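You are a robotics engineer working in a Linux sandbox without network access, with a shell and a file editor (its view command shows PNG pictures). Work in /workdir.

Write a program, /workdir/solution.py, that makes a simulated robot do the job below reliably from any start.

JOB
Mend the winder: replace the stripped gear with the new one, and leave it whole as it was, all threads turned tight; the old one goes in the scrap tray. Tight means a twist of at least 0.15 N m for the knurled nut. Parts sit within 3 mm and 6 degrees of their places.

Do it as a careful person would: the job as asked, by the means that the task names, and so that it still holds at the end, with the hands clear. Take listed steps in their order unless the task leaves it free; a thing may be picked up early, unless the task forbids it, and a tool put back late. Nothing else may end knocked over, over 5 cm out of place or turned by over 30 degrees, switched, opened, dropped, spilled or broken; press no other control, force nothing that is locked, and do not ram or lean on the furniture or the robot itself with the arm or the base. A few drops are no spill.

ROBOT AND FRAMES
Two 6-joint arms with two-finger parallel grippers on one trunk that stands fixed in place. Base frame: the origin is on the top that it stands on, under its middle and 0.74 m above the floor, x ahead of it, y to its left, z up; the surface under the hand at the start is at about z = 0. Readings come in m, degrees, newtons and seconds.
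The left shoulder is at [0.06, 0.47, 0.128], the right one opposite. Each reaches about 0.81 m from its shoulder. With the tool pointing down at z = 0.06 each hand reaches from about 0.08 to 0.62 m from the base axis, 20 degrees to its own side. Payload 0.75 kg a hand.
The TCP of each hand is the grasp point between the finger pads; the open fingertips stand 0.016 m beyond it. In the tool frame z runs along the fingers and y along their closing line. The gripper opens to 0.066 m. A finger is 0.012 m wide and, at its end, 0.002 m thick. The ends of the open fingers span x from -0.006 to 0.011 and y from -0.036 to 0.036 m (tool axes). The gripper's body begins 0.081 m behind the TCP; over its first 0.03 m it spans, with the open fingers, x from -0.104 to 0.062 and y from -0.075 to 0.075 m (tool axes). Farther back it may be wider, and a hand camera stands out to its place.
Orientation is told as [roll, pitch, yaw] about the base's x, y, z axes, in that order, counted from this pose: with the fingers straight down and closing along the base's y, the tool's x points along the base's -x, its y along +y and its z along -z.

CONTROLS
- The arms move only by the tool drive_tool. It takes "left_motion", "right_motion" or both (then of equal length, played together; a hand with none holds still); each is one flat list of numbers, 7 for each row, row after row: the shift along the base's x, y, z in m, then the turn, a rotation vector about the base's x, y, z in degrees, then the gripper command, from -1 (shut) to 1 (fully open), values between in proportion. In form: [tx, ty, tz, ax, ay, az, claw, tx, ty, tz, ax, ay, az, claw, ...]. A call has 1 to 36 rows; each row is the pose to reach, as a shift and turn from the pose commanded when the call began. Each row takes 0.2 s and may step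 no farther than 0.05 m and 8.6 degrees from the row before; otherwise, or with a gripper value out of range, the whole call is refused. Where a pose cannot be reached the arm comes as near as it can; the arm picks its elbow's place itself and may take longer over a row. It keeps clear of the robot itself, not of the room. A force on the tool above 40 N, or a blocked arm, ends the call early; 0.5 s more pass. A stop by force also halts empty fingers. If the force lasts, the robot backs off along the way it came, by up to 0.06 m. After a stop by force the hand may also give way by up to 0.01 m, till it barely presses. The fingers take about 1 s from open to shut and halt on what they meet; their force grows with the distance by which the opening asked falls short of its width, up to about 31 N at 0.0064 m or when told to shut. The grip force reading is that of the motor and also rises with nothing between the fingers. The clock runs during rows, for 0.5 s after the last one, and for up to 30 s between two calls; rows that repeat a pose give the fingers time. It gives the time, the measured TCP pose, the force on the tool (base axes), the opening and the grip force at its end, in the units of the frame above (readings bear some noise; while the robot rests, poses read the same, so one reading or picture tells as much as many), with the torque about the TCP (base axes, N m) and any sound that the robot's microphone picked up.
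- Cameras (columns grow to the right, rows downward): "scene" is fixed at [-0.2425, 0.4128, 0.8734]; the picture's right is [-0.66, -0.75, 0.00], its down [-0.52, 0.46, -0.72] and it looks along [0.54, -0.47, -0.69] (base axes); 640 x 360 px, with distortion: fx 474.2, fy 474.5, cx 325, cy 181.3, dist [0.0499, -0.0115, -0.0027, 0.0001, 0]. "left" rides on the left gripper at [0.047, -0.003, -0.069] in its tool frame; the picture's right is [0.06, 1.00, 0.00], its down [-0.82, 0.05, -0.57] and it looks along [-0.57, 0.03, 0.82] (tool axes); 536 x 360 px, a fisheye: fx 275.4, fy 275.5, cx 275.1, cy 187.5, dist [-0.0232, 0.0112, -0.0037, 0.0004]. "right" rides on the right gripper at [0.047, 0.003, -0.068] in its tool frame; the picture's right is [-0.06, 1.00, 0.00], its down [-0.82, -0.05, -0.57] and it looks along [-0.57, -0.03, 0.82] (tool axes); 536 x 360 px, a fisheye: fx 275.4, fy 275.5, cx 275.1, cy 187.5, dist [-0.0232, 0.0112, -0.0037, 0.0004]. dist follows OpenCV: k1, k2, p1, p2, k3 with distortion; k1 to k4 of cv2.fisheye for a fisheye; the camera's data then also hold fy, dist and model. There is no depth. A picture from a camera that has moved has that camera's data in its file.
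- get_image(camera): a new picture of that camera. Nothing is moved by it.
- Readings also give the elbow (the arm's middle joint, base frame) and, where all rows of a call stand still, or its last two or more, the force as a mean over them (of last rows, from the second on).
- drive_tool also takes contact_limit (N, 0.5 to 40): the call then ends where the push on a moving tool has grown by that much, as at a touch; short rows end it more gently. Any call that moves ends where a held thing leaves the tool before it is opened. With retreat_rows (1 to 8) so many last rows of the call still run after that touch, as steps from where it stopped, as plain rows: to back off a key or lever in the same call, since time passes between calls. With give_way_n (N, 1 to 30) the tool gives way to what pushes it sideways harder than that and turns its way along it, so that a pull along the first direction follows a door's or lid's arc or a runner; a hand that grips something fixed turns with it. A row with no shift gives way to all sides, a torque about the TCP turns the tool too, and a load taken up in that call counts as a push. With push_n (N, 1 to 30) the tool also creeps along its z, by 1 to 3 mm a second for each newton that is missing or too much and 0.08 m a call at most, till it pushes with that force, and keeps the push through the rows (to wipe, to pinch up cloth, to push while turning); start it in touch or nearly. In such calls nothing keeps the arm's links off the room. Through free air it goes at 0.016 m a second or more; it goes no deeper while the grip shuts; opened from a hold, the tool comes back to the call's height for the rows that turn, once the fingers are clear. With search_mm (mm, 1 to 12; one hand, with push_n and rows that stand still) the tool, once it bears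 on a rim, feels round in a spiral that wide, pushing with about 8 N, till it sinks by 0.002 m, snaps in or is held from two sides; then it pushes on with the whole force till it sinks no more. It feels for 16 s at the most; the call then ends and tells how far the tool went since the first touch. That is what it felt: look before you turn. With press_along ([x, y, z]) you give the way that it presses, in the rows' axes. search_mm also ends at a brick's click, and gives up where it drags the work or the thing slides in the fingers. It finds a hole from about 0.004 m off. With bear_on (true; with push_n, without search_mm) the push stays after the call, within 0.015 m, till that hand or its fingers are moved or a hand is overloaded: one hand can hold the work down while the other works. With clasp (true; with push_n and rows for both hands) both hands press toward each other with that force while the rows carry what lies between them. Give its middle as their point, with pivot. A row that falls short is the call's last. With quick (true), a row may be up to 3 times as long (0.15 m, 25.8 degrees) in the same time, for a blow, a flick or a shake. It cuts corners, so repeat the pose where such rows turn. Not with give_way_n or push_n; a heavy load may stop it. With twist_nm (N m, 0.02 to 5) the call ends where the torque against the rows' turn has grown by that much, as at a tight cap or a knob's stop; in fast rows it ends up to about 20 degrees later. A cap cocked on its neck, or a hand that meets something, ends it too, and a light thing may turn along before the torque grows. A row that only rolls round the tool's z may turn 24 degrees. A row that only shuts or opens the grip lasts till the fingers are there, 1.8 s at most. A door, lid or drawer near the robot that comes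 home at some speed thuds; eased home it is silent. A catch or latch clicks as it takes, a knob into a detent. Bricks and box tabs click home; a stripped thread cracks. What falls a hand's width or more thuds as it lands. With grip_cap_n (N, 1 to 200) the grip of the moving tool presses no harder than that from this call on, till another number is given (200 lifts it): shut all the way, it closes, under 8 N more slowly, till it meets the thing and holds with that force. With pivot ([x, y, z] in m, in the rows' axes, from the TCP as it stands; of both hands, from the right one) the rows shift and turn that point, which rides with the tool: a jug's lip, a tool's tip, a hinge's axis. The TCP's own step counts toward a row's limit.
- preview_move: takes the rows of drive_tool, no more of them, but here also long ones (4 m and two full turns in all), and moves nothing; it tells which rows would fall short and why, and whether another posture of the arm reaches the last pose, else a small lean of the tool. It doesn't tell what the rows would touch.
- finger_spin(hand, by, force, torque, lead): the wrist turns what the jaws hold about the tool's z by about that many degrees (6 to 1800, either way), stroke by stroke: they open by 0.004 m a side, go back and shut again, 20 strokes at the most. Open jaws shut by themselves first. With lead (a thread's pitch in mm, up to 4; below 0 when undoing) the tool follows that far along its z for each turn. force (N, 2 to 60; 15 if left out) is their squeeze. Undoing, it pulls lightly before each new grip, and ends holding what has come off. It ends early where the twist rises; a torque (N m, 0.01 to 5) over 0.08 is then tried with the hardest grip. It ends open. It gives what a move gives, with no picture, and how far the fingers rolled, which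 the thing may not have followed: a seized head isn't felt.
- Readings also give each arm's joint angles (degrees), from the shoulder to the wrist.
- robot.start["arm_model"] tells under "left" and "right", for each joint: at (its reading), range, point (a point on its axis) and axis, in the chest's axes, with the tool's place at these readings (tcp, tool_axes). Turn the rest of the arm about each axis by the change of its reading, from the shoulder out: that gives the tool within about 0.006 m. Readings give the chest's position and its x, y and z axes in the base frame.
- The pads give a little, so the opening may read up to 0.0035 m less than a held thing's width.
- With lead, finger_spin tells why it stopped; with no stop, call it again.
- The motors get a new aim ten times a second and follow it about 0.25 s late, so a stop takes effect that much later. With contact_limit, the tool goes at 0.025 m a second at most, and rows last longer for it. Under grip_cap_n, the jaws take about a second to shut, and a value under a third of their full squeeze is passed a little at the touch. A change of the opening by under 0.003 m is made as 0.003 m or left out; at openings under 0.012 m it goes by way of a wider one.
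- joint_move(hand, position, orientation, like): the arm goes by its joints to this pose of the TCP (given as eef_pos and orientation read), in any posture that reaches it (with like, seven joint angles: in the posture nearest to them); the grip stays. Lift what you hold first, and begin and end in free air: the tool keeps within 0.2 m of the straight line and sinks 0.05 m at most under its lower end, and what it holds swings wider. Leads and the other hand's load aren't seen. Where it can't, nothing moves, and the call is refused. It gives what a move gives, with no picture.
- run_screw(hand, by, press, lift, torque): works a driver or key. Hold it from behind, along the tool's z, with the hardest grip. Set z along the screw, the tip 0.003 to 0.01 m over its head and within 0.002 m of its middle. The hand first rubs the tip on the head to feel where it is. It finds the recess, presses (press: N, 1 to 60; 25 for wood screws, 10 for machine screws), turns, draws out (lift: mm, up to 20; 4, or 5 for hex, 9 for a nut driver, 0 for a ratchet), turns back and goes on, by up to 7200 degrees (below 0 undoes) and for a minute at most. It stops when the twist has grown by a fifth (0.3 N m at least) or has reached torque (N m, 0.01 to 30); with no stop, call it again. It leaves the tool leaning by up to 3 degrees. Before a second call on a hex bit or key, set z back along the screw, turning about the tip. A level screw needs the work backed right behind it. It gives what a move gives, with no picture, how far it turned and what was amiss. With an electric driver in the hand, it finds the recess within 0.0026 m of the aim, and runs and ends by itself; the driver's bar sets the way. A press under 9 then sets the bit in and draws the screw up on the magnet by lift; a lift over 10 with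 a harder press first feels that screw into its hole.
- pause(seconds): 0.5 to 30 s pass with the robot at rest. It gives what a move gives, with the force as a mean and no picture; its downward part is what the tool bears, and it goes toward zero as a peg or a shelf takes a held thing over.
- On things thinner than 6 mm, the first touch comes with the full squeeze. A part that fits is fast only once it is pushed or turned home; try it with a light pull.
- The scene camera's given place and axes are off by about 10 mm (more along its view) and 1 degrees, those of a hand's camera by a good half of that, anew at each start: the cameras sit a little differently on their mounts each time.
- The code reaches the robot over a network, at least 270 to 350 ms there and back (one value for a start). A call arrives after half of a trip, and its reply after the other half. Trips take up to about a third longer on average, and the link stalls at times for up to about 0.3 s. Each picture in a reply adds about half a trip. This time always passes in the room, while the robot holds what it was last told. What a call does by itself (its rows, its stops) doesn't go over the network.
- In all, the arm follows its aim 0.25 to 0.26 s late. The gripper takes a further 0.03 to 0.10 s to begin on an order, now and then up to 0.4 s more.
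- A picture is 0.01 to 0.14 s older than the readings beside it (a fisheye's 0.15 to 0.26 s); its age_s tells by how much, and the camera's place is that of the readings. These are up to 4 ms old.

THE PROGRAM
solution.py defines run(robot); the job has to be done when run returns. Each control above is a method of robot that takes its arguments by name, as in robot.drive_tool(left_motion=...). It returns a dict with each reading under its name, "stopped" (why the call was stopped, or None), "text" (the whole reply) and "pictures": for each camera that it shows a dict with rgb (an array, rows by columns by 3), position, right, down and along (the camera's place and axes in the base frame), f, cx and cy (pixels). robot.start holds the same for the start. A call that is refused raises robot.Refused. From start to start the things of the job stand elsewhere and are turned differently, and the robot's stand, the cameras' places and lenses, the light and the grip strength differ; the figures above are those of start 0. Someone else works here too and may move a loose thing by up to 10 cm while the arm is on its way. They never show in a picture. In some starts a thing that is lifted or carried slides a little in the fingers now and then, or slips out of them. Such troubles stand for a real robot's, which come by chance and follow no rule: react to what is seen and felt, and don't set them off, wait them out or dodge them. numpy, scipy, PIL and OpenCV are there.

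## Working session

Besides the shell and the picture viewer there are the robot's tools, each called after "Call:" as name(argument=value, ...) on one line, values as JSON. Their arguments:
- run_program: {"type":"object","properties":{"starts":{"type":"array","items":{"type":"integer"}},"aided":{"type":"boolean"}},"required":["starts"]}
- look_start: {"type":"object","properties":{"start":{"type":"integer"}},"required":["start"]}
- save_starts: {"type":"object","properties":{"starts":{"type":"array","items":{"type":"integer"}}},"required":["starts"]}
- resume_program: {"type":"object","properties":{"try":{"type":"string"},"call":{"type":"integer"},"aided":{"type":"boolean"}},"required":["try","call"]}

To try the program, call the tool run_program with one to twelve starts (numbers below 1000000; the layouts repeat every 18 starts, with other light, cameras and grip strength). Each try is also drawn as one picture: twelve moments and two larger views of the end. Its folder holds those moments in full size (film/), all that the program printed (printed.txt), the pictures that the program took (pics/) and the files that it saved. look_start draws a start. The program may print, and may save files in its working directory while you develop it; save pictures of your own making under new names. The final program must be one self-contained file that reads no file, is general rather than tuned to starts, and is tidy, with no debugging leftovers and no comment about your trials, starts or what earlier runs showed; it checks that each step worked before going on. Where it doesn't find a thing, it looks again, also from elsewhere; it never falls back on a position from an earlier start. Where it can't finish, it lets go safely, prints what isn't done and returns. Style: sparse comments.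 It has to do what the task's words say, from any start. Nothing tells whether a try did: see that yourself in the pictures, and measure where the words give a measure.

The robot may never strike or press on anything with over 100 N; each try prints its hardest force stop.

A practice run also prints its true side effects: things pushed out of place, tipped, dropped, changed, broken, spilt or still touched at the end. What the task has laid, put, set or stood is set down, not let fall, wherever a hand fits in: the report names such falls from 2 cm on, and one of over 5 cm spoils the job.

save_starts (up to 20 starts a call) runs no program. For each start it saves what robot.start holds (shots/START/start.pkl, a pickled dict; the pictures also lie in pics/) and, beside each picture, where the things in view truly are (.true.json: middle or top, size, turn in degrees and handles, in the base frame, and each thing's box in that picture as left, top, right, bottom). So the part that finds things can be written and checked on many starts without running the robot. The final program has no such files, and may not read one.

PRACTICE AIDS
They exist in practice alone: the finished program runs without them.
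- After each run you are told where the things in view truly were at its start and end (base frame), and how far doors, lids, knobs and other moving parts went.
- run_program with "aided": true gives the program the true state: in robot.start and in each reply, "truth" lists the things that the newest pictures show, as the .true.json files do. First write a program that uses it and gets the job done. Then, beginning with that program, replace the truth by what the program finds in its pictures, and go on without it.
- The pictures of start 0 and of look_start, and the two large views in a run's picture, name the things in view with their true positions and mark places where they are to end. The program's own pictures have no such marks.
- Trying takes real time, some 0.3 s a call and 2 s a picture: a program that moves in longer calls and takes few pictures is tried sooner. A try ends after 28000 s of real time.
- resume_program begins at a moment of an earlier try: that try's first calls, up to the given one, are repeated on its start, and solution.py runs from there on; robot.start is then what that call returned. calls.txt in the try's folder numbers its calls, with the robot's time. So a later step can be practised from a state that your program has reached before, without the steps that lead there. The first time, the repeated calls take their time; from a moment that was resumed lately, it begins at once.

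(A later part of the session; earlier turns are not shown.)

```bash
cd /workdir; cat src/f_plan.py
```

```text
# ---------------------------------------------------------------- choosing grips and places

TURNS = np.arange(-180, 180, 15) * DEG
SWING = 160 * DEG
MARGIN = 15 * MM
TOPPLED = 33 * DEG
BULK = np.array([(50, 0, -81), (-88, 0, -81), *((x, y, -81) for x in (-25, 0, 25) for y in (-69, 69))]) * MM


def off_axis(points, axis=ORIGIN):
    """How near the points come to an upright axis: the trunk's, or a shoulder's."""
    return np.hypot(*(points - axis)[:, :2].T).min()


class Planner(World):
    def __init__(self, robot):
        super().__init__(robot)
        self.busy, self.failed_grips, self.cover_room = set(self.arms), [], []
        self.own_stand = self.work_stand = None

    def choose_stand(self):
        """Where the winder is to stand for the nuts: a little nearer if one is at the very end of both arms' reach."""
        def spare(T):
            return min(max(arm.spare_reach(hand_pose(apply(T @ nut.home, UP * 22 * MM), 0)) for arm in self.arms) for nut in self.nuts)

        best = self.winder.T
        blocked = ndimage.binary_opening(self.table.taken) | (self.table.heights(self.clouds(self.winder), MARGIN, 0) > 0)
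        for distance, wanted in ((45 * MM, 25 * MM), (90 * MM, 10 * MM)):
            if spare(best) < wanted:
                stands = [shifted(self.winder.T, turn(UP * yaw)[0] * distance) for yaw in TURNS]
                best = max([best] + [T for T in stands if not blocked[self.table.cells(apply(T, self.winder.cloud))].any()], key=spare)
        return best

    def search_winder(self, arm, view, span):
        """If someone has set the winder elsewhere, that is its place from now on."""
        before, found = self.winder.T, super().search_winder(arm, view, span)
        if found and self.own_stand is not None and not is_near(before, self.winder.T, 28 * MM, np.pi):
            self.own_stand, self.work_stand = shifted(self.own_stand, (self.winder.T - before)[:3, 3]), self.choose_stand()
        return found

    def skyline(self, arm, margin=MARGIN):
        foot = Round(GREY, *arm.shoulder[:2] / MM, 0, 190, 80)
        return self.table.heights([*self.clouds(arm), foot.cloud()], margin)

    def levels(self, way, points, heights):
        """The heights at which a way clears what lies under it, with no dip between."""
        levels = np.array([T[2, 3] for T in way])
        needed = levels + [self.table.depths(apply(T, points), heights).max() + MARGIN for T in way]
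        needed = np.maximum(ndimage.maximum_filter1d(needed, 3), levels)
        return np.minimum(np.maximum.accumulate(needed), np.maximum.accumulate(needed[::-1])[::-1])

    def best_stance(self, arm, part, options, opening, rise):
        """Of options (a cost, a hand's pose, a result) the least crowded and stretched one that the arm can take and rise from."""
        heights, points = self.table.heights(self.clouds(part), 10 * MM, 0), hand_cloud(opening)

        def cost(H):
            depths = self.table.depths(apply(H, points), heights)
            return (0.5 * max(0, depths[:4].max()) + 3 * max(0, depths[4:].max() + 8 * MM)
                    + max(0, 25 * MM - arm.spare_reach(raised(H, rise))) + 0.1 * max(0, abs(arm.roll_at(H)) - SWING)
                    + 8 * max(0, 45 * MM - off_axis(apply(H, BULK)), 120 * MM - off_axis(apply(H, BULK[2:]), arm.shoulder))
                    + 0.03 * sum(is_near(H, G, 20 * MM, 12 * DEG) for G in self.failed_grips))

        for total, H, result in sorted(((c + cost(H), H, result) for c, H, result in options), key=lambda option: option[0]):
            if arm.can_reach(arm.leaning(raised(H, rise))):
                return total, result
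        return np.inf, None

    def choose_seat(self, arm, part, goal, hand):
        """The cost and the turn with which a part, held so, is best brought to a goal."""
        yaws = [0] if part.period else np.arange(part.cog.teeth) * 2 * np.pi / part.cog.teeth if part.cog else TURNS
        hands = [goal @ flat(yaw=yaw) @ hand for yaw in yaws]
        options = [(0.005 * abs(arm.roll_at(H)), H, yaw) for H, yaw in zip(hands, yaws)]
        return self.best_stance(arm, part, options, part.grip.opening, part.mouths[0] + 4 * MM - goal[2, 3])

    def upright_grips(self, arm, part, lean):
        T = self.where(part)
        liked = arm.bearing(T[:3, 3])
        if part.parent is self.winder:
            liked = liked - SWING if part in self.nuts else yaw_of(self.winder.T) + np.pi
        yaws = [0] if part is self.crank else [0, np.pi] if part.period else liked - yaw_of(T) + TURNS
        # Held a little off its middle, the cover leaves the camera a view of the winder past its edge.
        ahead = np.clip(56 * MM - arm.mount[0, 3], 0, 16 * MM) * (part is self.cover and part.parent is None)
        hands = [part.grip.hand(yaw, lean) @ flat(ahead) for yaw in yaws]
        return [(0.01 * abs(wrap(hand_yaw(T @ hand) - liked)) + 0.05 * lean, T @ hand, hand) for hand in hands]

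    def righting_grips(self, part):
        """Grips with the jaws level and the hand leaning so that it can stand the part up with the least lean after."""
        T, options = self.where(part), []
        for yaw in np.arctan2(T[2, 1], T[2, 0]) + TURNS:
            for lean in np.arange(-180, 180, 5) * DEG if abs((T @ part.handle.hand(yaw))[2, 1]) < 0.12 else ():
                hand = part.handle.hand(yaw, lean)
                if norm(lean_of(T @ hand)) < min(43 * DEG, tilt_of(T) / 2):
                    options.append((0.1 * abs(lean) + 0.1 * abs((T @ hand)[2, 1]), T @ hand, hand))
        return options

    def choose_grip(self, part, goal):
        """The arm, the grip and the hand's pose on a part, and whether the part can go to its goal so."""
        T, choices = self.where(part), []
        upright = tilt_of(T) < TOPPLED or part.handle is None
        grip, rise = part.grip if upright else part.handle, max(part.mouths[0] + 4 * MM - T[2, 3], 0) if part.parent else 20 * MM
        for arm in self.arms:
            for lean in np.array([0, 8, 16, 23, 30] if upright and part.cog else [0]) * DEG:
                options = self.upright_grips(arm, part, lean) if upright else self.righting_grips(part)
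                cost, hand = self.best_stance(arm, part, options, grip.opening, rise)
                if hand is not None:
                    onward = self.choose_seat(arm, part, goal, hand)[0] if upright and goal is not None else np.inf
                    cost += onward if onward < 0.15 else 0.15 + 0.1 * self.choose_spot(arm, part, hand)[0]
                    cost += 0.005 * (arm not in self.busy) + 0.003 * (arm is self.left)
                    choices.append((cost, arm, grip, hand, onward < 0.15))
        if not choices:
            raise Setback(f"the {part.name} is out of reach")
        return min(choices, key=lambda choice: choice[0])[1:]

    def lyings(self, part, hand):
        """The ways to lay a held part, each with a cost: upright, or as nearly so as the hand's lean allows."""
        lean = lean_of(part.rests[0] @ hand)
        for short in {max(0, norm(lean) - most * DEG) for most in (67, 55, 42, 33)}:
            lying = part.grounded(pose(R=turn(-unit(lean) * short)) @ part.rests[0])
            for yaw in TURNS[::1 if part.period else 2]:
                yield 0.6 * short, flat(yaw=yaw) @ lying

    def choose_spot(self, arm, part, hand, also_taken=()):
        """The cost of, and a bare place for, laying a part near the winder: by a low way, in easy reach, with room for the hand."""
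        clouds = self.clouds(part, arm, *[p for p in (self.cone, self.crank) if p.parent is self.winder])
        heights = self.table.heights(clouds, MARGIN)
        crowded = self.table.heights([*clouds, *also_taken, apply(self.work_stand, self.winder.cloud)], 10 * MM)
        room = ndimage.distance_transform_edt(crowded == 0) * self.table.cell
        start, home = self.where(part), self.winder.T @ part.home
        spots = self.table.grid[::3, ::3].reshape(-1, 3)
        spots = spots[room[self.table.cells(spots)] > 0]
        outline = np.vstack([part.cloud, apply(hand, hand_cloud(part.grip.opening + 10 * MM)[:4])])
        by_trunk = np.maximum(0.24 - np.linalg.norm(spots, axis=1), 0)
        cramped = by_trunk + np.maximum(np.linalg.norm(spots - arm.shoulder * LEVEL, axis=1) - 0.42, 0)
        choices = []
        for extra, lying in self.lyings(part, hand):
            H, prints = lying @ hand, np.unique(np.round(apply(lying, outline) * LEVEL, 2), axis=0)
            clear = room[self.table.cells(spots[:, None] + prints)].min(1)
            out = np.linalg.norm((spots + arm.wrist_at(H) - arm.shoulder)[:, :2], axis=1)
            roll = wrap(arm.bearing(spots + H[:3, 3]) - hand_yaw(H))
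            cost = (extra + np.linalg.norm(spots - home[:3, 3], axis=1) + 6 * np.maximum(25 * MM - clear, 0)
                    + 3 * np.maximum(np.abs(out - 0.38) - 0.11, 0) + 0.02 * abs(wrap(hand_yaw(H) - hand_yaw(start @ hand)))
                    + 0.3 * np.maximum(np.abs(roll) - 130 * DEG, 0) + by_trunk + 3 * (extra > 0) * cramped)
            choices += [(cost[k], shifted(lying, spots[k])) for k in np.flatnonzero(clear > 0)]
        best, points = (2.0, None), np.vstack([hand_cloud(part.grip.opening), apply(inv(hand), part.cloud)])
        for cost, T in sorted(choices, key=lambda choice: choice[0]):
            G = T @ hand
            if cost > best[0]:
                break
            crowding = self.table.depths(apply(G, hand_cloud(part.grip.opening + 10 * MM)[4:]), heights).max()
            if crowding < -8 * MM and arm.spare_reach(G) > 25 * MM:
                way = arm.between(start @ hand, G, 0.03)
                climb = self.levels(way, points, heights).max() - way[0][2, 3] - max(0, part.mouths[0] - start[2, 3])
                gaps = [off_axis(apply(H, points)) for H in way]
                cost += 3 * max(0, climb - 20 * MM) + 10 * max(0, min(gaps[0], 60 * MM) - min(gaps))
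                if cost < best[0] and arm.can_reach(G):
                    best = cost, T
        return best
```

```bash
cd /workdir; sed -n 1,250p src/g_job.py
```

```text
# ---------------------------------------------------------------- the work

LOOKOUTS = [(0.18, 0.12, 0), (0.36, 0.28, 0), (0.20, 0.36, 0), (0.26, 0.20, -130), (0.30, 0.12, -60), (0.40, 0.42, 0)]
FEELERS = np.array([(0, 0), (0, 0), (1, 0), (0, 1), (-1, 0), (0, -1), (1, 1), (-1, -1), (-1, 1), (1, -1)]) * MM
STROKES = 7
TWISTS = 0.24, 0.20, 0.19, 0.18


class Job(Planner):
    def use(self, arm):
        for other in self.busy - {arm}:
            self.withdraw(other)
        self.busy.add(arm)

    def withdraw(self, arm):
        self.travel(arm, arm.rest, OPEN)
        self.busy.discard(arm)

    def travel(self, arm, goal, opening=None):
        """Over to a pose, no higher than it takes to clear what lies on the way."""
        part, points = self.held(arm), hand_cloud(max(arm.gap, opening or 0))
        if part:
            points, opening = np.vstack([points, apply(part.T, part.cloud)]), None
        pace = 0.025 if part else 0.035
        way = arm.between(arm.hand, goal, pace)
        levels = self.levels(way, points, self.skyline(arm, MARGIN if part else MARGIN + 5 * MM))
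        climb, descend = levels[[0, -1]] > np.array([way[0][2, 3], goal[2, 3]]) + 2 * MM
        way = [arm.within_reach(raised(T, z - T[2, 3])) for T, z in zip(way, levels)]
        if descend:
            way.append(arm.within_reach(goal))
        if climb and (opening or 0) > arm.gap + 3 * MM:
            arm.move(way[0])
            climb = False
        arm.move(*way[0 if climb else 1:], pace=1.2 * pace, opening=opening)

    def lower(self, arm, goal, enough, push=8.0, steps=5, step=3 * MM):
        """Down to the goal and on, till the hand is at the height that is enough (True), bears on something or snaps it home."""
        arm.snapped = False
        for k in range(steps):
            target = raised(goal, -step * k)
            arm.glide(target, pace=5 * MM, free=False)
            if arm.hand[2, 3] < enough:
                return True
            if arm.snapped or arm.borne > push and arm.hand[2, 3] > target[2, 3] + 1.5 * MM:
                break
        return False

    def over(self, part, H):
        """The hand's pose, drawn back square to its jaws till the fingertips are well above the part."""
        back = unit(UP - H[:3, 1] * H[2, 1])
        height = self.cloud(part)[:, 2].max() + 18 * MM - apply(H, hand_cloud(0)[:4])[:, 2].min()
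        return shifted(H, back * height / back[2])

    # ------------------------------------------------------------ finding

    def lookout(self, arm, x, y, yaw):
        side = np.sign(arm.shoulder[1])
        return hand_pose((x, side * y, 0.3), side * yaw * DEG)

    def survey(self, arm, things, views):
        """Look over one side of the table: the camera's place, the winder, that side's things and its bare room."""
        self.use(arm)
        things = [self.winder, *things]
        for n, spot in enumerate(LOOKOUTS):
            if n >= views and not things:
                return
            self.travel(arm, self.lookout(arm, *spot), OPEN)
            with suppress(Setback):
                view = self.picture(arm)
                if self.winder not in things:
                    self.look(arm, view)
                for part in list(things):
                    if (part is self.winder or self.winder not in things) and self.search(arm, view, part, 0.3):
                        things.remove(part)
                if self.winder not in things:
                    self.table.note(view, arm.hand @ arm.mount, self.scene())
        if self.winder in things:
            raise Trouble(f"the {arm.side} hand's camera did not find the winder")

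    def seek_from(self, arm, H, part, span):
        self.use(arm)
        with suppress(Setback):
            self.travel(arm, raised(H, self.levels([H], hand_cloud(OPEN), self.skyline(arm))[0] - H[2, 3]), OPEN)
        view = self.picture(arm)
        if self.winder not in self.look(arm, view) and part is not self.winder:
            self.search(arm, view, self.winder, 0.12)
        return self.search(arm, view, part, span)

    def view_of(self, arms, part, height, yaw):
        """An arm and its hand's pose for a look down on the place where a part is or was."""
        p = self.cloud(part).mean(0) * LEVEL
        p = unit(p) * max(norm(p), 0.15) + UP * height
        poses = {arm: hand_pose(p, arm.bearing(p) + yaw * DEG) @ flat(0.015) for arm in arms}
        arm = max(arms, key=lambda a: min(a.spare_reach(poses[a]), 0.02) + 0.03 * (a in self.busy))
        return arm, arm.within_reach(poses[arm], 0.02)

    def find(self, part):
        """Seek a lost part from over its last place first, then from all the lookouts; a fallen one again from close by."""
        arms = [arm for arm in self.arms if self.held(arm)] or sorted(self.arms, key=lambda arm: arm not in self.busy)
        views = [(*self.view_of(arms, part, 0.22, yaw), 0.2) for yaw in (0, 110, -110) if part.T is not None]
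        for arm, H, span in views + [(arm, self.lookout(arm, *spot), 0.45) for arm in arms for spot in LOOKOUTS]:
            if self.seek_from(arm, H, part, span):
                height = self.cloud(part)[:, 2].max() + 0.05 + 0.4 * np.ptp(part.cloud[:, 0])
                if not part.fallen or any(self.seek_from(*self.view_of(arms, part, height, yaw), part, 0.03) for yaw in (50, -70)):
                    return
                self.lose(part)
        raise Trouble(f"the {part.name} is nowhere to be seen")

    # ------------------------------------------------------------ picking up

    def descend(self, arm, part, G):
        """Down round a part; gives by how much the fingertips stayed short, on something beside a fallen one."""
        above = arm.within_reach(nudged(G, 0.75 * gap_between(self.over(part, G), G)))
        try:
            arm.move(above, G, pace=0.01, **({"contact_limit": 20} if part.fallen else {}))
        except Setback:
            if not (part.fallen and is_near(arm.hand, G, 10 * MM, 6 * DEG)):
                raise
            return arm.hand[2, 3] - G[2, 3] + 2 * MM
        return 0

    def approach(self, part, goal=None):
        """Bring an open hand round a part, wherever it is now."""
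        for _ in range(5):
            arm, grip, hand, direct = self.choose_grip(part, goal)
            self.use(arm)

            def target():
                return arm.leaning(self.where(part) @ hand)

            planned = target()
            self.failed_grips.append(planned)
            self.travel(arm, self.over(part, planned), grip.opening)
            self.check(arm, part)
            if is_near(target(), planned, 15 * MM, 15 * DEG):
                planned = target()
                short = self.descend(arm, part, planned)
                self.check(arm, part)
                if is_near(target(), planned, 7 * MM, 10 * DEG):
                    arm.align(raised(target(), short), PAD, close=1.5 * MM, free=not part.fallen)
                    return arm, grip, direct
                arm.move(arm.within_reach(self.over(part, arm.hand)), pace=0.02)
        raise Setback(f"the hand did not get round the {part.name}")

    def grasp(self, part, goal=None):
        arm, grip, direct = self.approach(part, goal)
        if self.screwed_on(part):
            self.undo(arm, part)
        else:
            arm.jaws(0)
        if abs(arm.gap - grip.width) > 2 * MM + 0.05 * grip.width:
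            self.lose(part)
            raise Setback(f"the fingers missed the {part.name}")
        self.failed_grips.clear()
        return arm, grip, direct

    def take(self, part, goal):
        """Pick a part up; gives the arm and whether it holds the part fit for its goal."""
        arm, grip, direct = self.grasp(part, goal)
        mounted = part.parent is self.winder
        if mounted and part is self.old:
            self.new.home = flat(*part.home[:3, 3], yaw_of(part.T))
        self.jolt()
        T = inv(arm.hand) @ self.where(part)
        part.place(arm, shifted(T, [0, -(T @ grip.T)[1, 3], 0]), HELD)
        part.seated, part.fallen = False, grip is part.handle
        self.see(arm, part)
        self.lift(arm, part, mounted)
        return arm, direct

    def lift(self, arm, part, mounted):
        """Raise a gripped part, clear of its shafts if it is on the winder; give it up if it holds fast."""
        start, top = arm.hand, part.mouths[0] if mounted else -np.inf
        for _ in range(4):
            arm.rise(max(top + 8 * MM - self.where(part)[2, 3], 15 * MM), pace=0.008)
            if arm.borne < -7:
                break
            self.check(arm, part, mounted)
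            if self.where(part)[2, 3] > top + 3 * MM:
                return
        arm.glide(start, free=False)
        self.lose(part)
        raise Setback(f"the {part.name} holds fast")

    def shift(self, part, goal, put):
        arm, direct = self.take(part, goal)
        (put if direct else self.park)(arm, part)

    # ------------------------------------------------------------ setting down

    def let_go(self, arm, part):
        arm.jaws(arm.gap + 18 * MM)
        arm.move(arm.within_reach(self.over(part, arm.hand)), pace=0.02)

    def set_down(self, arm, part, spot):
        self.travel(arm, raised(spot @ inv(part.T), MARGIN))
        self.see(arm, part)
        G = spot @ inv(part.T)
        self.lower(arm, raised(G, -1 * MM), G[2, 3] - 15 * MM, 7, 7)
        arm.relax()
        part.place(None, shifted(spot, (self.where(part) - spot)[:3, 3] * LEVEL), LAID)
        self.let_go(arm, part)
        if part.fallen:
            self.lose(part)
        else:
            self.see(arm, part)

    def park(self, arm, part):
        keep = self.cover.parent is self.winder and not self.new.seated
        room = self.choose_spot(self.right, self.cover, self.cover.grip.hand())[1] if keep else None
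        if room is not None:
            self.cover_room = [apply(room, self.cover.cloud)]
        spot = self.choose_spot(arm, part, inv(part.T), self.cover_room * keep)[1]
        if spot is None:
            raise Trouble(f"there is no room to lay the {part.name}")
        self.set_down(arm, part, spot)

    def tray_floor(self):
        return flat(*apply(self.scrap.T, UP * 4 * MM))

    def discard(self, arm, part):
        def spot():
            yaw = self.choose_seat(arm, part, self.tray_floor(), inv(part.T))[1]
            if yaw is None:
                raise Setback("the scrap tray is out of this hand's reach")
            return self.tray_floor() @ flat(yaw=yaw)

        self.travel(arm, raised(spot() @ inv(part.T), 55 * MM))
        self.check(arm, self.scrap)
        self.set_down(arm, part, spot())

    # ------------------------------------------------------------ fitting

    def thread_on(self, arm, part):
        """Thread a held part onto its shafts. Gives the hand's pose for each height of the part over the table."""
        def goal(height):
            return arm.leaning(self.winder.T @ part.home @ flat(*aside, height - part.home[2, 3], yaw) @ inv(part.T), 4 * MM)

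        aside = FEELERS[0]
        spread, depth = (2, 5.5 * MM) if part is self.cover else (1.2, 3 * MM)
        for hover in (80 if part.cog else 14, 14, 14, 14):
            yaw = self.choose_seat(arm, part, self.winder.T @ part.home, inv(part.T))[1]
            if yaw is None:
                raise Setback("the winder is out of this hand's reach")
            self.travel(arm, goal(part.mouths[0] + hover * MM))
            self.check(arm, part, mounted=True)
            if is_near(goal(part.mouths[0] + 14 * MM), arm.hand, 20 * MM, 15 * DEG):
                break
```

```bash
cd /workdir; sed -n 250,480p src/g_job.py; cat src/h_run.py
```

```text
                break
        for mouth in part.mouths:
            for attempt, aside in enumerate(aside + spread * FEELERS):
                if part.cog and mouth == part.mouths[-1] and attempt > 1:
                    yaw += 4 * DEG
                free = mouth in (part.mouths[:-1] if part.cog else part.mouths[:1])
                arm.glide(goal(mouth + 3.5 * MM), part.T[:3, 3], free=free and not attempt)
                for _ in range(3):
                    self.check(arm, part, mounted=True)
                    if arm.align(goal(mouth + 3.5 * MM), part.T[:3, 3], 1 * MM, free) < 2.5 * MM:
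                        break
                if self.lower(arm, goal(mouth - depth - 2 * MM), goal(mouth - depth + min(attempt, 5) / 4 * MM)[2, 3]):
                    break
                self.jolt()
            else:
                self.winder.lost = self.blinded(arm)
                raise Setback(f"the {part.name} does not go on")
        return goal

    def put_on(self, arm, part):
        goal, pressed = self.thread_on(arm, part), part in (self.cone, self.crank)
        seat = part.home[2, 3] + 6 * MM * (part in self.nuts)
        self.lower(arm, goal(seat - 1 * MM), goal(seat - 6 * MM)[2, 3], *((26, 12, 4 * MM) if pressed else (6, 6)))
        self.jolt()
        arm.relax()
        if not arm.snapped:
            self.check(arm, part, mounted=True)
            if self.where(part)[2, 3] > seat + 4 * MM:
                raise Setback(f"the {part.name} does not go home")
        part.place(self.winder, flat(*part.home[:2, 3], seat, yaw_of(inv(self.winder.T) @ self.where(part))), MOUNTED)
        if part in self.nuts:
            return self.tighten(arm, part)
        self.let_go(arm, part)
        if pressed and not arm.snapped:
            self.press_home(arm, part)
        self.check(arm, part)
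        off = gap_between(part.T, part.home)
        if off[2] > 3 * MM or tilt_of(part.T) > 4 * DEG or part.period and abs(off[5]) > 5 * DEG:
            raise Setback(f"the {part.name} does not sit right")
        self.seat(part, yaw_of(part.T))

    def press_home(self, arm, part):
        """Press on a part's hub with the fingertips, for when the grip slid before the part snapped in."""
        self.check(arm, part)
        top = apply(self.where(part), UP * part.cloud[np.hypot(*part.cloud[:, :2].T) < 15 * MM, 2].max())
        G, back = arm.leaning(hand_pose(top + UP * 16 * MM, hand_yaw(arm.hand))), arm.hand
        arm.jaws(0.55 * part.grip.width)
        arm.glide(raised(G, 5 * MM))
        self.lower(arm, G, G[2, 3] - 7 * MM, 30, 14)
        arm.relax()
        arm.move(back, pace=0.02, opening=part.grip.opening)

    # ------------------------------------------------------------ nuts

    def screwed_on(self, part):
        return part in self.nuts and part.parent is self.winder and tilt_of(part.T) < TOPPLED

    def gauge(self, arm, nut):
        """How high a nut on its stud stands over the cover."""
        nut.place(self.winder, raised(nut.home, nut.T[2, 3] - nut.home[2, 3]), slack(0.3, 1.5, 0, 0))
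        self.jolt(1 * MM, 0.5 * DEG)
        self.check(arm, nut)
        return nut.T[2, 3] - nut.home[2, 3]

    def set_round(self, arm, nut):
        """Set the open hand round a nut on its stud, clear of the cover; gives the nut's height."""
        height = self.gauge(arm, nut)
        T = self.winder.T @ raised(nut.home, 2 * MM + 0.7 * np.clip(height, 0, 6 * MM))
        G = arm.leaning(T @ nut.grip.hand(hand_yaw(arm.hand) - yaw_of(T)))
        for close in (2.5, 3, 3.5, 4, 4):
            arm.align(G, PAD, close=1.5 * MM)
            if is_near(arm.hand, G, close * MM, 4 * DEG):
                return height
        raise Setback(f"the hand does not settle round the {nut.name}")

    def undo(self, arm, nut):
        """Unscrew a nut stroke by stroke; the fingers end shut on it."""
        for _ in range(2 * STROKES + 2):
            free = self.set_round(arm, nut) > 4 * MM and nut.strokes_out >= STROKES
            back = [] if free else [(-SWING, nut.grip.opening, 0), *[(SWING, nut.grip.opening, 0)] * 2]
            arm.roll((arm.aim[5], 0, 0), (-SWING, 0, 0), (-SWING, 0, 0), *back)
            nut.strokes_out += 1
            if free:
                return
        raise Trouble(f"the {nut.name} does not come off")

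    def tighten(self, arm, nut):
        """Run a nut down by strokes of the wrist, and turn it tight by feel."""
        nut.strokes_out, dip = min(nut.strokes_out, STROKES), 2 * MM
        while True:
            arm.roll((arm.aim[5], nut.grip.opening, 0), *[(-SWING, nut.grip.opening, 0)] * 2)
            if self.set_round(arm, nut) < 3 * MM and nut.strokes_out == STROKES:
                # Down on the cover without a turn: its thread has not caught, as it lies the wrong way up.
                nut.T, nut.fallen = nut.T @ OVERTURNED, True
                return arm.rise(0.03, free=True)
            if nut.strokes_out <= 1:
                break
            turned = arm.roll((arm.aim[5], 0, 0), (arm.aim[5], 0, dip), (SWING, 0, dip), (SWING, 0, 0), twist_nm=0.15)
            nut.strokes_out = nut.strokes_out - 1 if turned else 1
        tight, nut.spins = arm.spin(TWISTS[min(nut.spins, len(TWISTS) - 1)]), nut.spins + 1
        arm.rise(0.03, free=True)
        arm.jaws(max(arm.gap, nut.grip.opening))
        height = self.gauge(arm, nut)
        if tight and height < 3 * MM:
            self.seat(nut, 0)
        elif tight or height > 5 * MM:
            nut.strokes_out = 0
            raise Setback(f"the {nut.name} does not run down")

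    # ------------------------------------------------------------ steps: each makes one attempt, or gives True when it is done

    def look_round(self):
        self.withdraw(self.left)
        self.survey(self.right, [self.scrap], 4)
        self.survey(self.left, [self.spares, self.new], 1)
        for part in (self.scrap, self.new):
            if part.lost:
                self.find(part)
        self.own_stand, self.work_stand = self.winder.T, self.choose_stand()
        return True

    def slide(self, stand):
        """Draw the winder to a stand by the handle of its cover."""
        if norm((stand - self.winder.T)[:3, 3]) < 20 * MM:
            return True
        arm = self.grasp(self.cover)[0]
        start, way, lag = arm.hand, (stand - self.winder.T)[:3, 3], ORIGIN
        for _ in range(3):
            arm.move(shifted(start, way + lag), pace=5 * MM, free=False)
            short = way - (arm.hand - start)[:3, 3] * LEVEL
            if norm(short) < 4 * MM:
                break
            lag = lag + short * min(1, 15 * MM / norm(short))
        arm.relax()
        self.winder.T = shifted(self.winder.T, (arm.hand - start)[:3, 3] * LEVEL)
        self.jolt(5 * MM, 4 * DEG)
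        self.let_go(arm, self.cover)
        self.check(arm, self.cover)

    def take_off(self, part):
        over_winder = (np.abs(apply(inv(self.winder.T), self.cloud(part))[:, :2]) < self.winder.cloud[:, :2].max(0)).all(1)
        return not over_winder.any() or self.shift(part, None, self.park)

    def scrap_old(self):
        in_tray = (np.abs(apply(inv(self.scrap.T), self.cloud(self.old).mean(0))[:2]) < [0.055, 0.045]).all()
        if in_tray and (not self.old.fallen or tilt_of(self.old.T) > TOPPLED):
            self.old.fallen = False
            return True
        return self.shift(self.old, self.tray_floor(), self.discard)

    def refit(self, part):
        if part.seated:
            return True
        if self.screwed_on(part) and part.strokes_out:
            return self.tighten(self.approach(part)[0], part)
        return self.shift(part, self.winder.T @ part.home, self.put_on)

    def clear_hands(self):
        for arm in list(self.busy):
            self.withdraw(arm)
        return True

    def steps(self):
        def each(words, step, *parts):
            return [(f"{words} the {part.name}", partial(within_reach, step, part)) for part in parts]

        def within_reach(step, part):
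            return (part not in self.nuts or self.slide(self.work_stand)) and step(part)

        return [("look over the table", self.look_round),
                *each("take off", self.take_off, self.cone, self.crank, self.cone_nut, self.crank_nut, self.cover),
                ("lay the old gear in the scrap tray", self.scrap_old),
                *each("fit", self.refit, self.new, self.cover, self.crank_nut, self.cone_nut),
                ("leave the winder where it stood", lambda: self.slide(self.own_stand)),
                *each("fit", self.refit, self.crank, self.cone),
                ("clear the hands", self.clear_hands)]

    def free_hands(self):
        """After a setback: back off, and lay aside what is still held."""
        self.jolt(5 * MM, 2 * DEG)
        for arm in list(self.busy):
            part = self.held(arm)
            arm.relax()
            if part and arm.gap < 5 * MM:
                self.lose(part)
            if not self.held(arm):
                arm.jaws(arm.gap + 18 * MM * (arm.opening == 0))
            arm.rise(25 * MM, pace=0.01)
            if self.held(arm):
                if self.winder.lost and not self.blinded(arm):
                    self.find(self.winder)
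                self.see(arm, part)
                self.park(arm, part)
        for part in self.parts:
            part.lost |= part.fallen

    def carry_out(self, step):
        upset = False
        for _ in range(12):
            try:
                if upset:
                    self.free_hands()
                upset = False
                for part in self.parts:
                    if part.lost and part.T is not None:
                        self.find(part)
                if step():
                    return
            except Setback as why:
                print(f"Setback: {why}.")
                upset = True
        raise Trouble("the step kept going wrong")

    def give_up(self):
        with suppress(Trouble):
            self.free_hands()
        for arm in list(self.busy):
            with suppress(Trouble):
                part = self.held(arm)
                if part:
                    self.lower(arm, arm.hand, 0, steps=40, step=5 * MM)
                    arm.relax()
                    self.lose(part)
                    self.let_go(arm, part)
                self.withdraw(arm)


def run(robot):
    job = Job(robot)
    steps = job.steps()
    for k, (_, step) in enumerate(steps):
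        try:
            job.carry_out(step)
        except (Trouble, ArithmeticError, LookupError, ValueError) as why:
            job.give_up()
            print(f"Stopped: {why}. Not done: " + "; ".join(name for name, _ in steps[k:]) + ".")
            return
    print("The winder is mended.")
```

```bash
cd /workdir; cat src/e_world.py
```

```text
# ---------------------------------------------------------------- what is where

TIP = pose((0, 0, 0.014))
PLAY = np.array([1 * MM, 1 * MM, 0.5 * DEG])
GUESSES = np.array([(7, 0), (-7, 0), (0, 5), (0, -5)]) * MM
FINE, NEAR, WIDE, WIDEST = (3.5, 3, 2.5), (8, 5, 3, 2.5), (14, 10, 7, 5, 3, 2.5), (20, 16, 14, 10, 7, 5, 3, 2.5)


class Table:
    """Which cells of the table top the cameras have seen bare."""

    cell = 5 * MM
    grid = lattice((-0.1, -0.7), (0.7, 0.7), cell)

    def __init__(self):
        self.bare, self.taken = np.zeros((2, *self.grid.shape[:2]), bool)

    def note(self, view, cam, scene):
        light = view.raw[..., 2]
        plain = (view.misfit(TABLE, view.raw) < 12) & (np.abs(light - cv2.medianBlur(light, 5)) < 0.04)
        plain &= cv2.morphologyEx(light, cv2.MORPH_GRADIENT, np.ones((3, 3))) < 0.13
        plain, seen = view.tones_at(cam, self.grid, cv2.blur(plain.astype(np.float32), (3, 3)))
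        ways = apply(inv(cam), self.grid)
        seen = ndimage.binary_erosion(seen, iterations=2) & (np.linalg.norm(ways, axis=2) < 1.6 * cam[2, 3])
        uncovered = cast(cam, unit(ways.reshape(-1, 3)), scene)[1].reshape(seen.shape) == TABLE
        self.bare |= seen & uncovered & (plain > 0.5)
        self.taken = (self.taken | seen & (plain < 0.5)) & ndimage.binary_erosion(uncovered, iterations=3, border_value=1)

    def cells(self, points):
        index = np.round((points[..., :2] - self.grid[0, 0, :2]) / self.cell).astype(int)
        return tuple(np.moveaxis(index.clip(0, np.array(self.bare.shape) - 1), -1, 0))

    def may_hold(self, points):
        """Where a fallen part is worth seeking: off the trunk's foot and the clutter."""
        clutter = ndimage.binary_closing(ndimage.binary_opening(self.taken), iterations=4)
        return ~clutter[self.cells(points)] & (np.hypot(points[..., 0], points[..., 1]) > 0.07) & (points[..., 0] > 0)

    def heights(self, clouds, margin, clutter=0.04):
        """The height of whatever stands within the margin of each cell; what was not seen bare counts as low clutter."""
        top = np.where(self.bare & ~self.taken, 0.0, clutter)
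        for cloud in clouds:
            np.maximum.at(top, self.cells(cloud), np.maximum(cloud[:, 2], MM))
        return ndimage.maximum_filter(top, 2 * round(margin / self.cell) + 1)

    def depths(self, points, heights):
        """How far each point lies under the top of things."""
        return heights[self.cells(points)] - points[..., 2]


class World:
    """Keeps the arms' joint errors and the parts' poses in step with the hand cameras' pictures."""

    def __init__(self, robot):
        self.robot, self.table = robot, Table()
        self.arms = self.left, self.right = Arm(robot, "left"), Arm(robot, "right")
        self.parts = make_parts()
        (self.winder, self.cone, self.crank, self.cone_nut, self.crank_nut, self.cover,
         self.old, self.new, self.scrap, self.spares) = self.parts
        self.nuts = self.cone_nut, self.crank_nut
        for part in self.parts[1:7]:
            self.seat(part, 0)
        # Covariance of each arm's joint and camera errors, and of the x, y and yaw of the winder and of its cover on it.
        one = np.r_[np.array([1.5, 1.5, 1.5, 2.5, 3, 2.5]) * DEG, 0.7 * MM, 0.7 * MM, 0.5 * DEG, 0.5 * DEG]
        self.doubt = np.diag(np.r_[one, one, 0, 0, 0, 0.2 * PLAY] ** 2)

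    def seat(self, part, yaw):
        turns = part is self.crank or bool(part.cog)
        part.place(self.winder, flat(*part.home[:3, 3], yaw * turns), slack(0.3, 0.5, 0, 2) * turns)
        part.seated = True

    def where(self, thing):
        if thing is None:
            return np.eye(4)
        return thing.hand if isinstance(thing, Arm) else self.where(thing.parent) @ thing.T

    def cloud(self, part):
        return apply(self.where(part), part.cloud)

    def lose(self, part):
        if part is not self.winder:
            part.place(None, self.where(part), TUMBLED)
            part.seated, part.fallen = False, part.grip is not None
        part.lost = True

    def known(self, *without):
        if self.winder.T is None:
            return []
        return [part for part in self.parts if (part is self.winder or not part.lost)
                and part not in without and part.parent not in without]

    def scene(self, *without):
        return [(self.where(part), part.solids) for part in self.known(*without)]

    def clouds(self, *without):
        return [self.cloud(part) for part in self.known(*without)]

    def held(self, arm):
        return next((part for part in self.parts if part.parent is arm), None)

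    def blinded(self, arm):
        """The cover, when held, fills nearly all of the hand's picture."""
        return self.cover.parent is arm

    def jolt(self, shift=2 * MM, twist=1 * DEG):
        """The winder stands loose and may have moved by about this much; so may its cover while no nut holds it."""
        play = 0.4 * PLAY * (not any(nut.seated for nut in self.nuts))
        self.doubt = self.doubt + np.diag(np.r_[np.zeros(20), shift, shift, twist, play] ** 2)

    # ------------------------------------------------------------ looking

    def picture(self, arm):
        view = View(self.robot.get_image(camera=arm.side)["pictures"][arm.side], arm.white)
        if arm.white is None:
            mount = find_mount(view, arm.mount, arm.gap)
            if mount is None:
                raise Setback(f"the {arm.side} camera does not show its fingers clearly")
            arm.mount = mount
        hide_fingers(view, arm.mount, arm.gap)
        if arm.white is None:
            view.white = arm.white = view.table_tone(arm.hand @ arm.mount)
        return view

    def find_teeth(self, arm, view, gear):
        play = np.clip(3 * gear.slack[0], 1.5 * MM, 7 * MM)
        T, clear = tooth_phase(view, arm.hand @ arm.mount, self.where(gear), gear.cog, self.scene(), play)
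        gear.cog.edges = clear > 0.025
        if gear.cog.edges:
            gear.T = inv(self.where(gear.parent)) @ T
        return gear.cog.edges

    def fit(self, arm, view, wanted, reaches, aside=(0, 0)):
        """Fit arm, winder and loose parts to a picture. Gives each part's share of edges found, and a way to adopt the fit."""
        if wanted[0].cog and self.find_teeth(arm, view, wanted[0]):
            reaches = FINE
        known, own = self.known(), slice(0, 6) if arm is self.left else slice(10, 16)
        loose = [part for part in wanted if part.slack.any()]
        prior = np.diag(np.concatenate([np.zeros(26)] + [part.slack[part.slack > 0] for part in loose]) ** 2)
        prior[:26, :26] = self.doubt
        prior[own, own] += np.eye(6) * (0.08 * DEG + min(0.012 * np.abs(arm.q - arm.seen_at)[:3].sum(), 0.5 * DEG)) ** 2
        prior[20:23, 20:23] += np.diag([0.2 * MM, 0.2 * MM, 0.1 * DEG]) ** 2
        information = np.linalg.inv(prior)
        arms_before, before = [(a.bias, a.mount) for a in self.arms], {part: part.T for part in known}

        def put(x):
            for a, (bias, mount), y in zip(self.arms, arms_before, (x[:10], x[10:20])):
                a.bias = bias + y[:6]
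                a.mount = nudged(TIP, np.r_[y[6:8], 0, y[8:10], 0]) @ inv(TIP) @ mount
            for part, y in ((self.winder, x[20:23]), (self.cover, x[23:26]))[:1 + self.cover.seated]:
                part.T = nudged(before[part], np.r_[y[:2], 0, 0, 0, y[2]])
            k = 26
            for part in loose:
                d, free = np.zeros(6), part.slack > 0
                d[free], k = x[k:k + free.sum()], k + free.sum()
                part.T = nudged(before[part], d)
            hand = arm.hand
            return hand @ arm.mount, [hand @ part.T if part.parent is arm else self.where(part) for part in known]

        def adopt(parts_only=False):
            put(np.r_[0 * x[:26], x[26:]] if parts_only else x)
            if self.winder in shares:
                self.doubt, arm.seen_at = np.linalg.inv(H)[:26, :26], arm.q

        x = np.zeros(len(prior))
        x[20:22] = self.winder.T[:2, :2] @ aside
        for reach in reaches:
            edges = Edges(view, put(x)[0], self.scene(), [known.index(part) for part in wanted], reach)
            x, H = robust_step(lambda y: edges.offsets(view, *put(y)), x, information, 0.25 * reach, edges.found)
        good, shares = edges.found & (np.abs(edges.offsets(view, *put(x))) < 1.2), {}
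        for part in wanted:
            mine = np.isin(edges.owner, [i for i, p in enumerate(known) if part in (p, p.parent)])
            if mine.sum() >= 10:
                shares[part] = np.average(good[mine], weights=np.where(edges.faint & ~good, 0.4, 1)[mine])
        put(0 * x)
        return shares, adopt

    def match(self, arm, view, wanted, tries, least=0.5):
        """Fit as many of the wanted parts as the picture bears out, from several guesses if need be; gives those."""
        needs = {self.winder: 0.7 if self.blinded(arm) else least, self.cover: 0.5 if self.cover.parent else 0.7}
        while wanted:
            fits = []
            for reaches, aside in [(reaches, (0, 0)) for reaches in tries] + [(NEAR, aside) for aside in GUESSES]:
                shares, adopt = self.fit(arm, view, wanted, reaches, aside)
                astray = [part for part, share in shares.items() if share < needs.get(part, 0.5)]
                merit = shares.get(self.winder, 0 if any(aside) else 1) - 0.1 * any(aside)
                fits.append((merit, astray, shares, adopt))
                if max(fit[0] for fit in fits) > 0.75 and (merit > 0.75 and not astray or len(fits) >= len(tries)):
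                    break
            _, astray, shares, adopt = max(fits, key=lambda fit: fit[0] - (self.winder in fit[1]) - 0.1 * len(fit[1]))
            if not astray:
                adopt()
                return set(shares)
            wanted = [part for part in wanted if part not in astray and part.parent not in astray]
        return set()

    def look(self, arm, view, *parts, tries=None, least=0.5):
        """Bring the scene in line with a picture; gives the parts that it shows where they were expected."""
        tries = tries or ((WIDE, NEAR) if np.abs(arm.q - arm.seen_at).max() > 15 * DEG else (NEAR, WIDE))
        wanted = [part for part in self.known() if part in (self.winder, *parts) or part.parent in (self.winder, arm)]
        seen = self.match(arm, view, [part for part in wanted if not part.cog], tries, least)
        for gear in wanted:
            if gear.cog and gear in (*parts, self.held(arm)) and (self.match(arm, view, [gear], tries) or gear.cog.edges):
                seen.add(gear)
        return seen

    # ------------------------------------------------------------ seeking

    def patch(self, arm, view, part, span):
        cam = arm.hand @ arm.mount
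        centre = cam[:3, 3] if part.T is None else self.cloud(part).mean(0)
        if span:
            centre = centre * LEVEL + UP * min(part.cloud[:, 2].mean(), 0.03)
        thing = [(np.eye(4), part.solids)] + [(p.T, p.solids) for p in self.parts if p.parent is part]
        return Search(view, cam, self.scene(part), thing, centre, span, self.table.may_hold if span and part.fallen else None)

    def yaws(self, part, rest):
        """The turns at which to seek a part; the two that look much alike end for end keep to their last one."""
        if part in (self.winder, self.cover) and part.T is not None:
            return yaw_of(self.where(part)) + np.arange(-60, 61, 15) * DEG
        return np.arange(0, part.period or (2 * np.pi if abs(rest[2, 2]) < 0.99 else 0.1), 15 * DEG)

    def search_winder(self, arm, view, span):
        winder, before, doubt = self.winder, self.winder.T, self.doubt
        T, fit = self.patch(arm, view, winder, span).best(winder.rests[0], self.yaws(winder, winder.rests[0]))
        if fit > 0.12:
            winder.T = T
            self.jolt(0.05, 10 * DEG)
            if winder in self.look(arm, view, tries=(WIDE, NEAR), least=0.6):
                winder.lost = False
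                return True
        winder.T, self.doubt = before, doubt
        return False

    def trial(self, arm, view, part):
        """Fit a guessed pose of a part alone, the first time from afar; gives its share of edges found."""
        for reaches in (WIDE, NEAR):
            shares, adopt = self.fit(arm, view, [part], reaches)
            adopt(parts_only=True)
        return shares.get(part, 0)

    def search(self, arm, view, part, span):
        """Seek a part anywhere within the span of its last place, or of the camera if it has none."""
        if part is self.winder:
            return self.search_winder(arm, view, span)
        patch, before, lost = self.patch(arm, view, part, span), (part.parent, part.T, part.slack), part.lost
        axis = self.where(part)[:3, 2] if part in self.nuts else ORIGIN
        guesses = [(*patch.best(rest, self.yaws(part, rest)), None, TUMBLED if part.fallen else 1.5 * LAID)
                   for rest in (part.rests if part.fallen else part.rests[:1])]
        if part.fallen:
            home = raised(part.home, min(part.strokes_out, 6) * MM)
            guesses.append((home, patch.evidence(self.winder.T @ home)[1], self.winder, MOUNTED))
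        guesses = [guess for guess in guesses if guess[1] > 0.12]
        guesses.sort(key=lambda guess: -guess[1] * patch.evidence(self.where(guess[2]) @ guess[0])[0])
        best, found = 0, None
        for T, fit, parent, loose in guesses[:8]:
            part.place(parent, T, loose)
            share = self.trial(arm, view, part)
            if share < 0.5:
                part.T = T
            explained, agreed = patch.evidence(self.where(part))
            score = explained * (0.3 + share) * (1.15 if tilt_of(part.T) < 10 * DEG else 1)
            if score > best and share + agreed > 1.15:
                best, found = score, (parent, part.T, loose)
        part.place(*(found or before))
        if not found:
            part.lost = lost
            return False
        T = inv(self.winder.T) @ self.where(part)
        if part.fallen and norm((T - part.home)[:2, 3]) < 6 * MM and tilt_of(T) < 10 * DEG:
            part.place(self.winder, T, MOUNTED)
        if self.where(part)[:3, 2] @ axis < 0:  # A nut's two faces look the same.
            part.T = part.T @ OVERTURNED
        self.look(arm, view, part, tries=(WIDE, NEAR))
        return True

    def shows_colours(self, arm, view, part):
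        return self.patch(arm, view, part, 0).evidence(self.where(part))[1] > 0.4

    def see(self, arm, part, mounted=False):
        """Look at a part, and at the winder if the part is on it or meant for it; what has moved is sought nearby."""
        view = self.picture(arm)
        seen = self.look(arm, view, part)
        if (mounted or part.parent is self.winder) and self.winder not in seen and not self.blinded(arm):
            if not self.search(arm, view, self.winder, 0.12):
                self.lose(self.winder)
                return False
            seen = self.look(arm, view, part)
        if part in seen:
            return True
        if part.parent is arm:
            part.slack = 4 * HELD
            seen, part.slack = self.look(arm, view, part, tries=(WIDEST, WIDE)), HELD
            return part in seen or part.fallen and self.shows_colours(arm, view, part)
        found = self.shows_colours(arm, view, part) if part.parent else self.search(arm, view, part, 0.12)
        if not found:
            self.lose(part)
        return found

    def check(self, arm, part, mounted=False):
        if not self.see(arm, part, mounted):
            raise Setback(f"the {'winder' if self.winder.lost else part.name} is not where it should be")
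```

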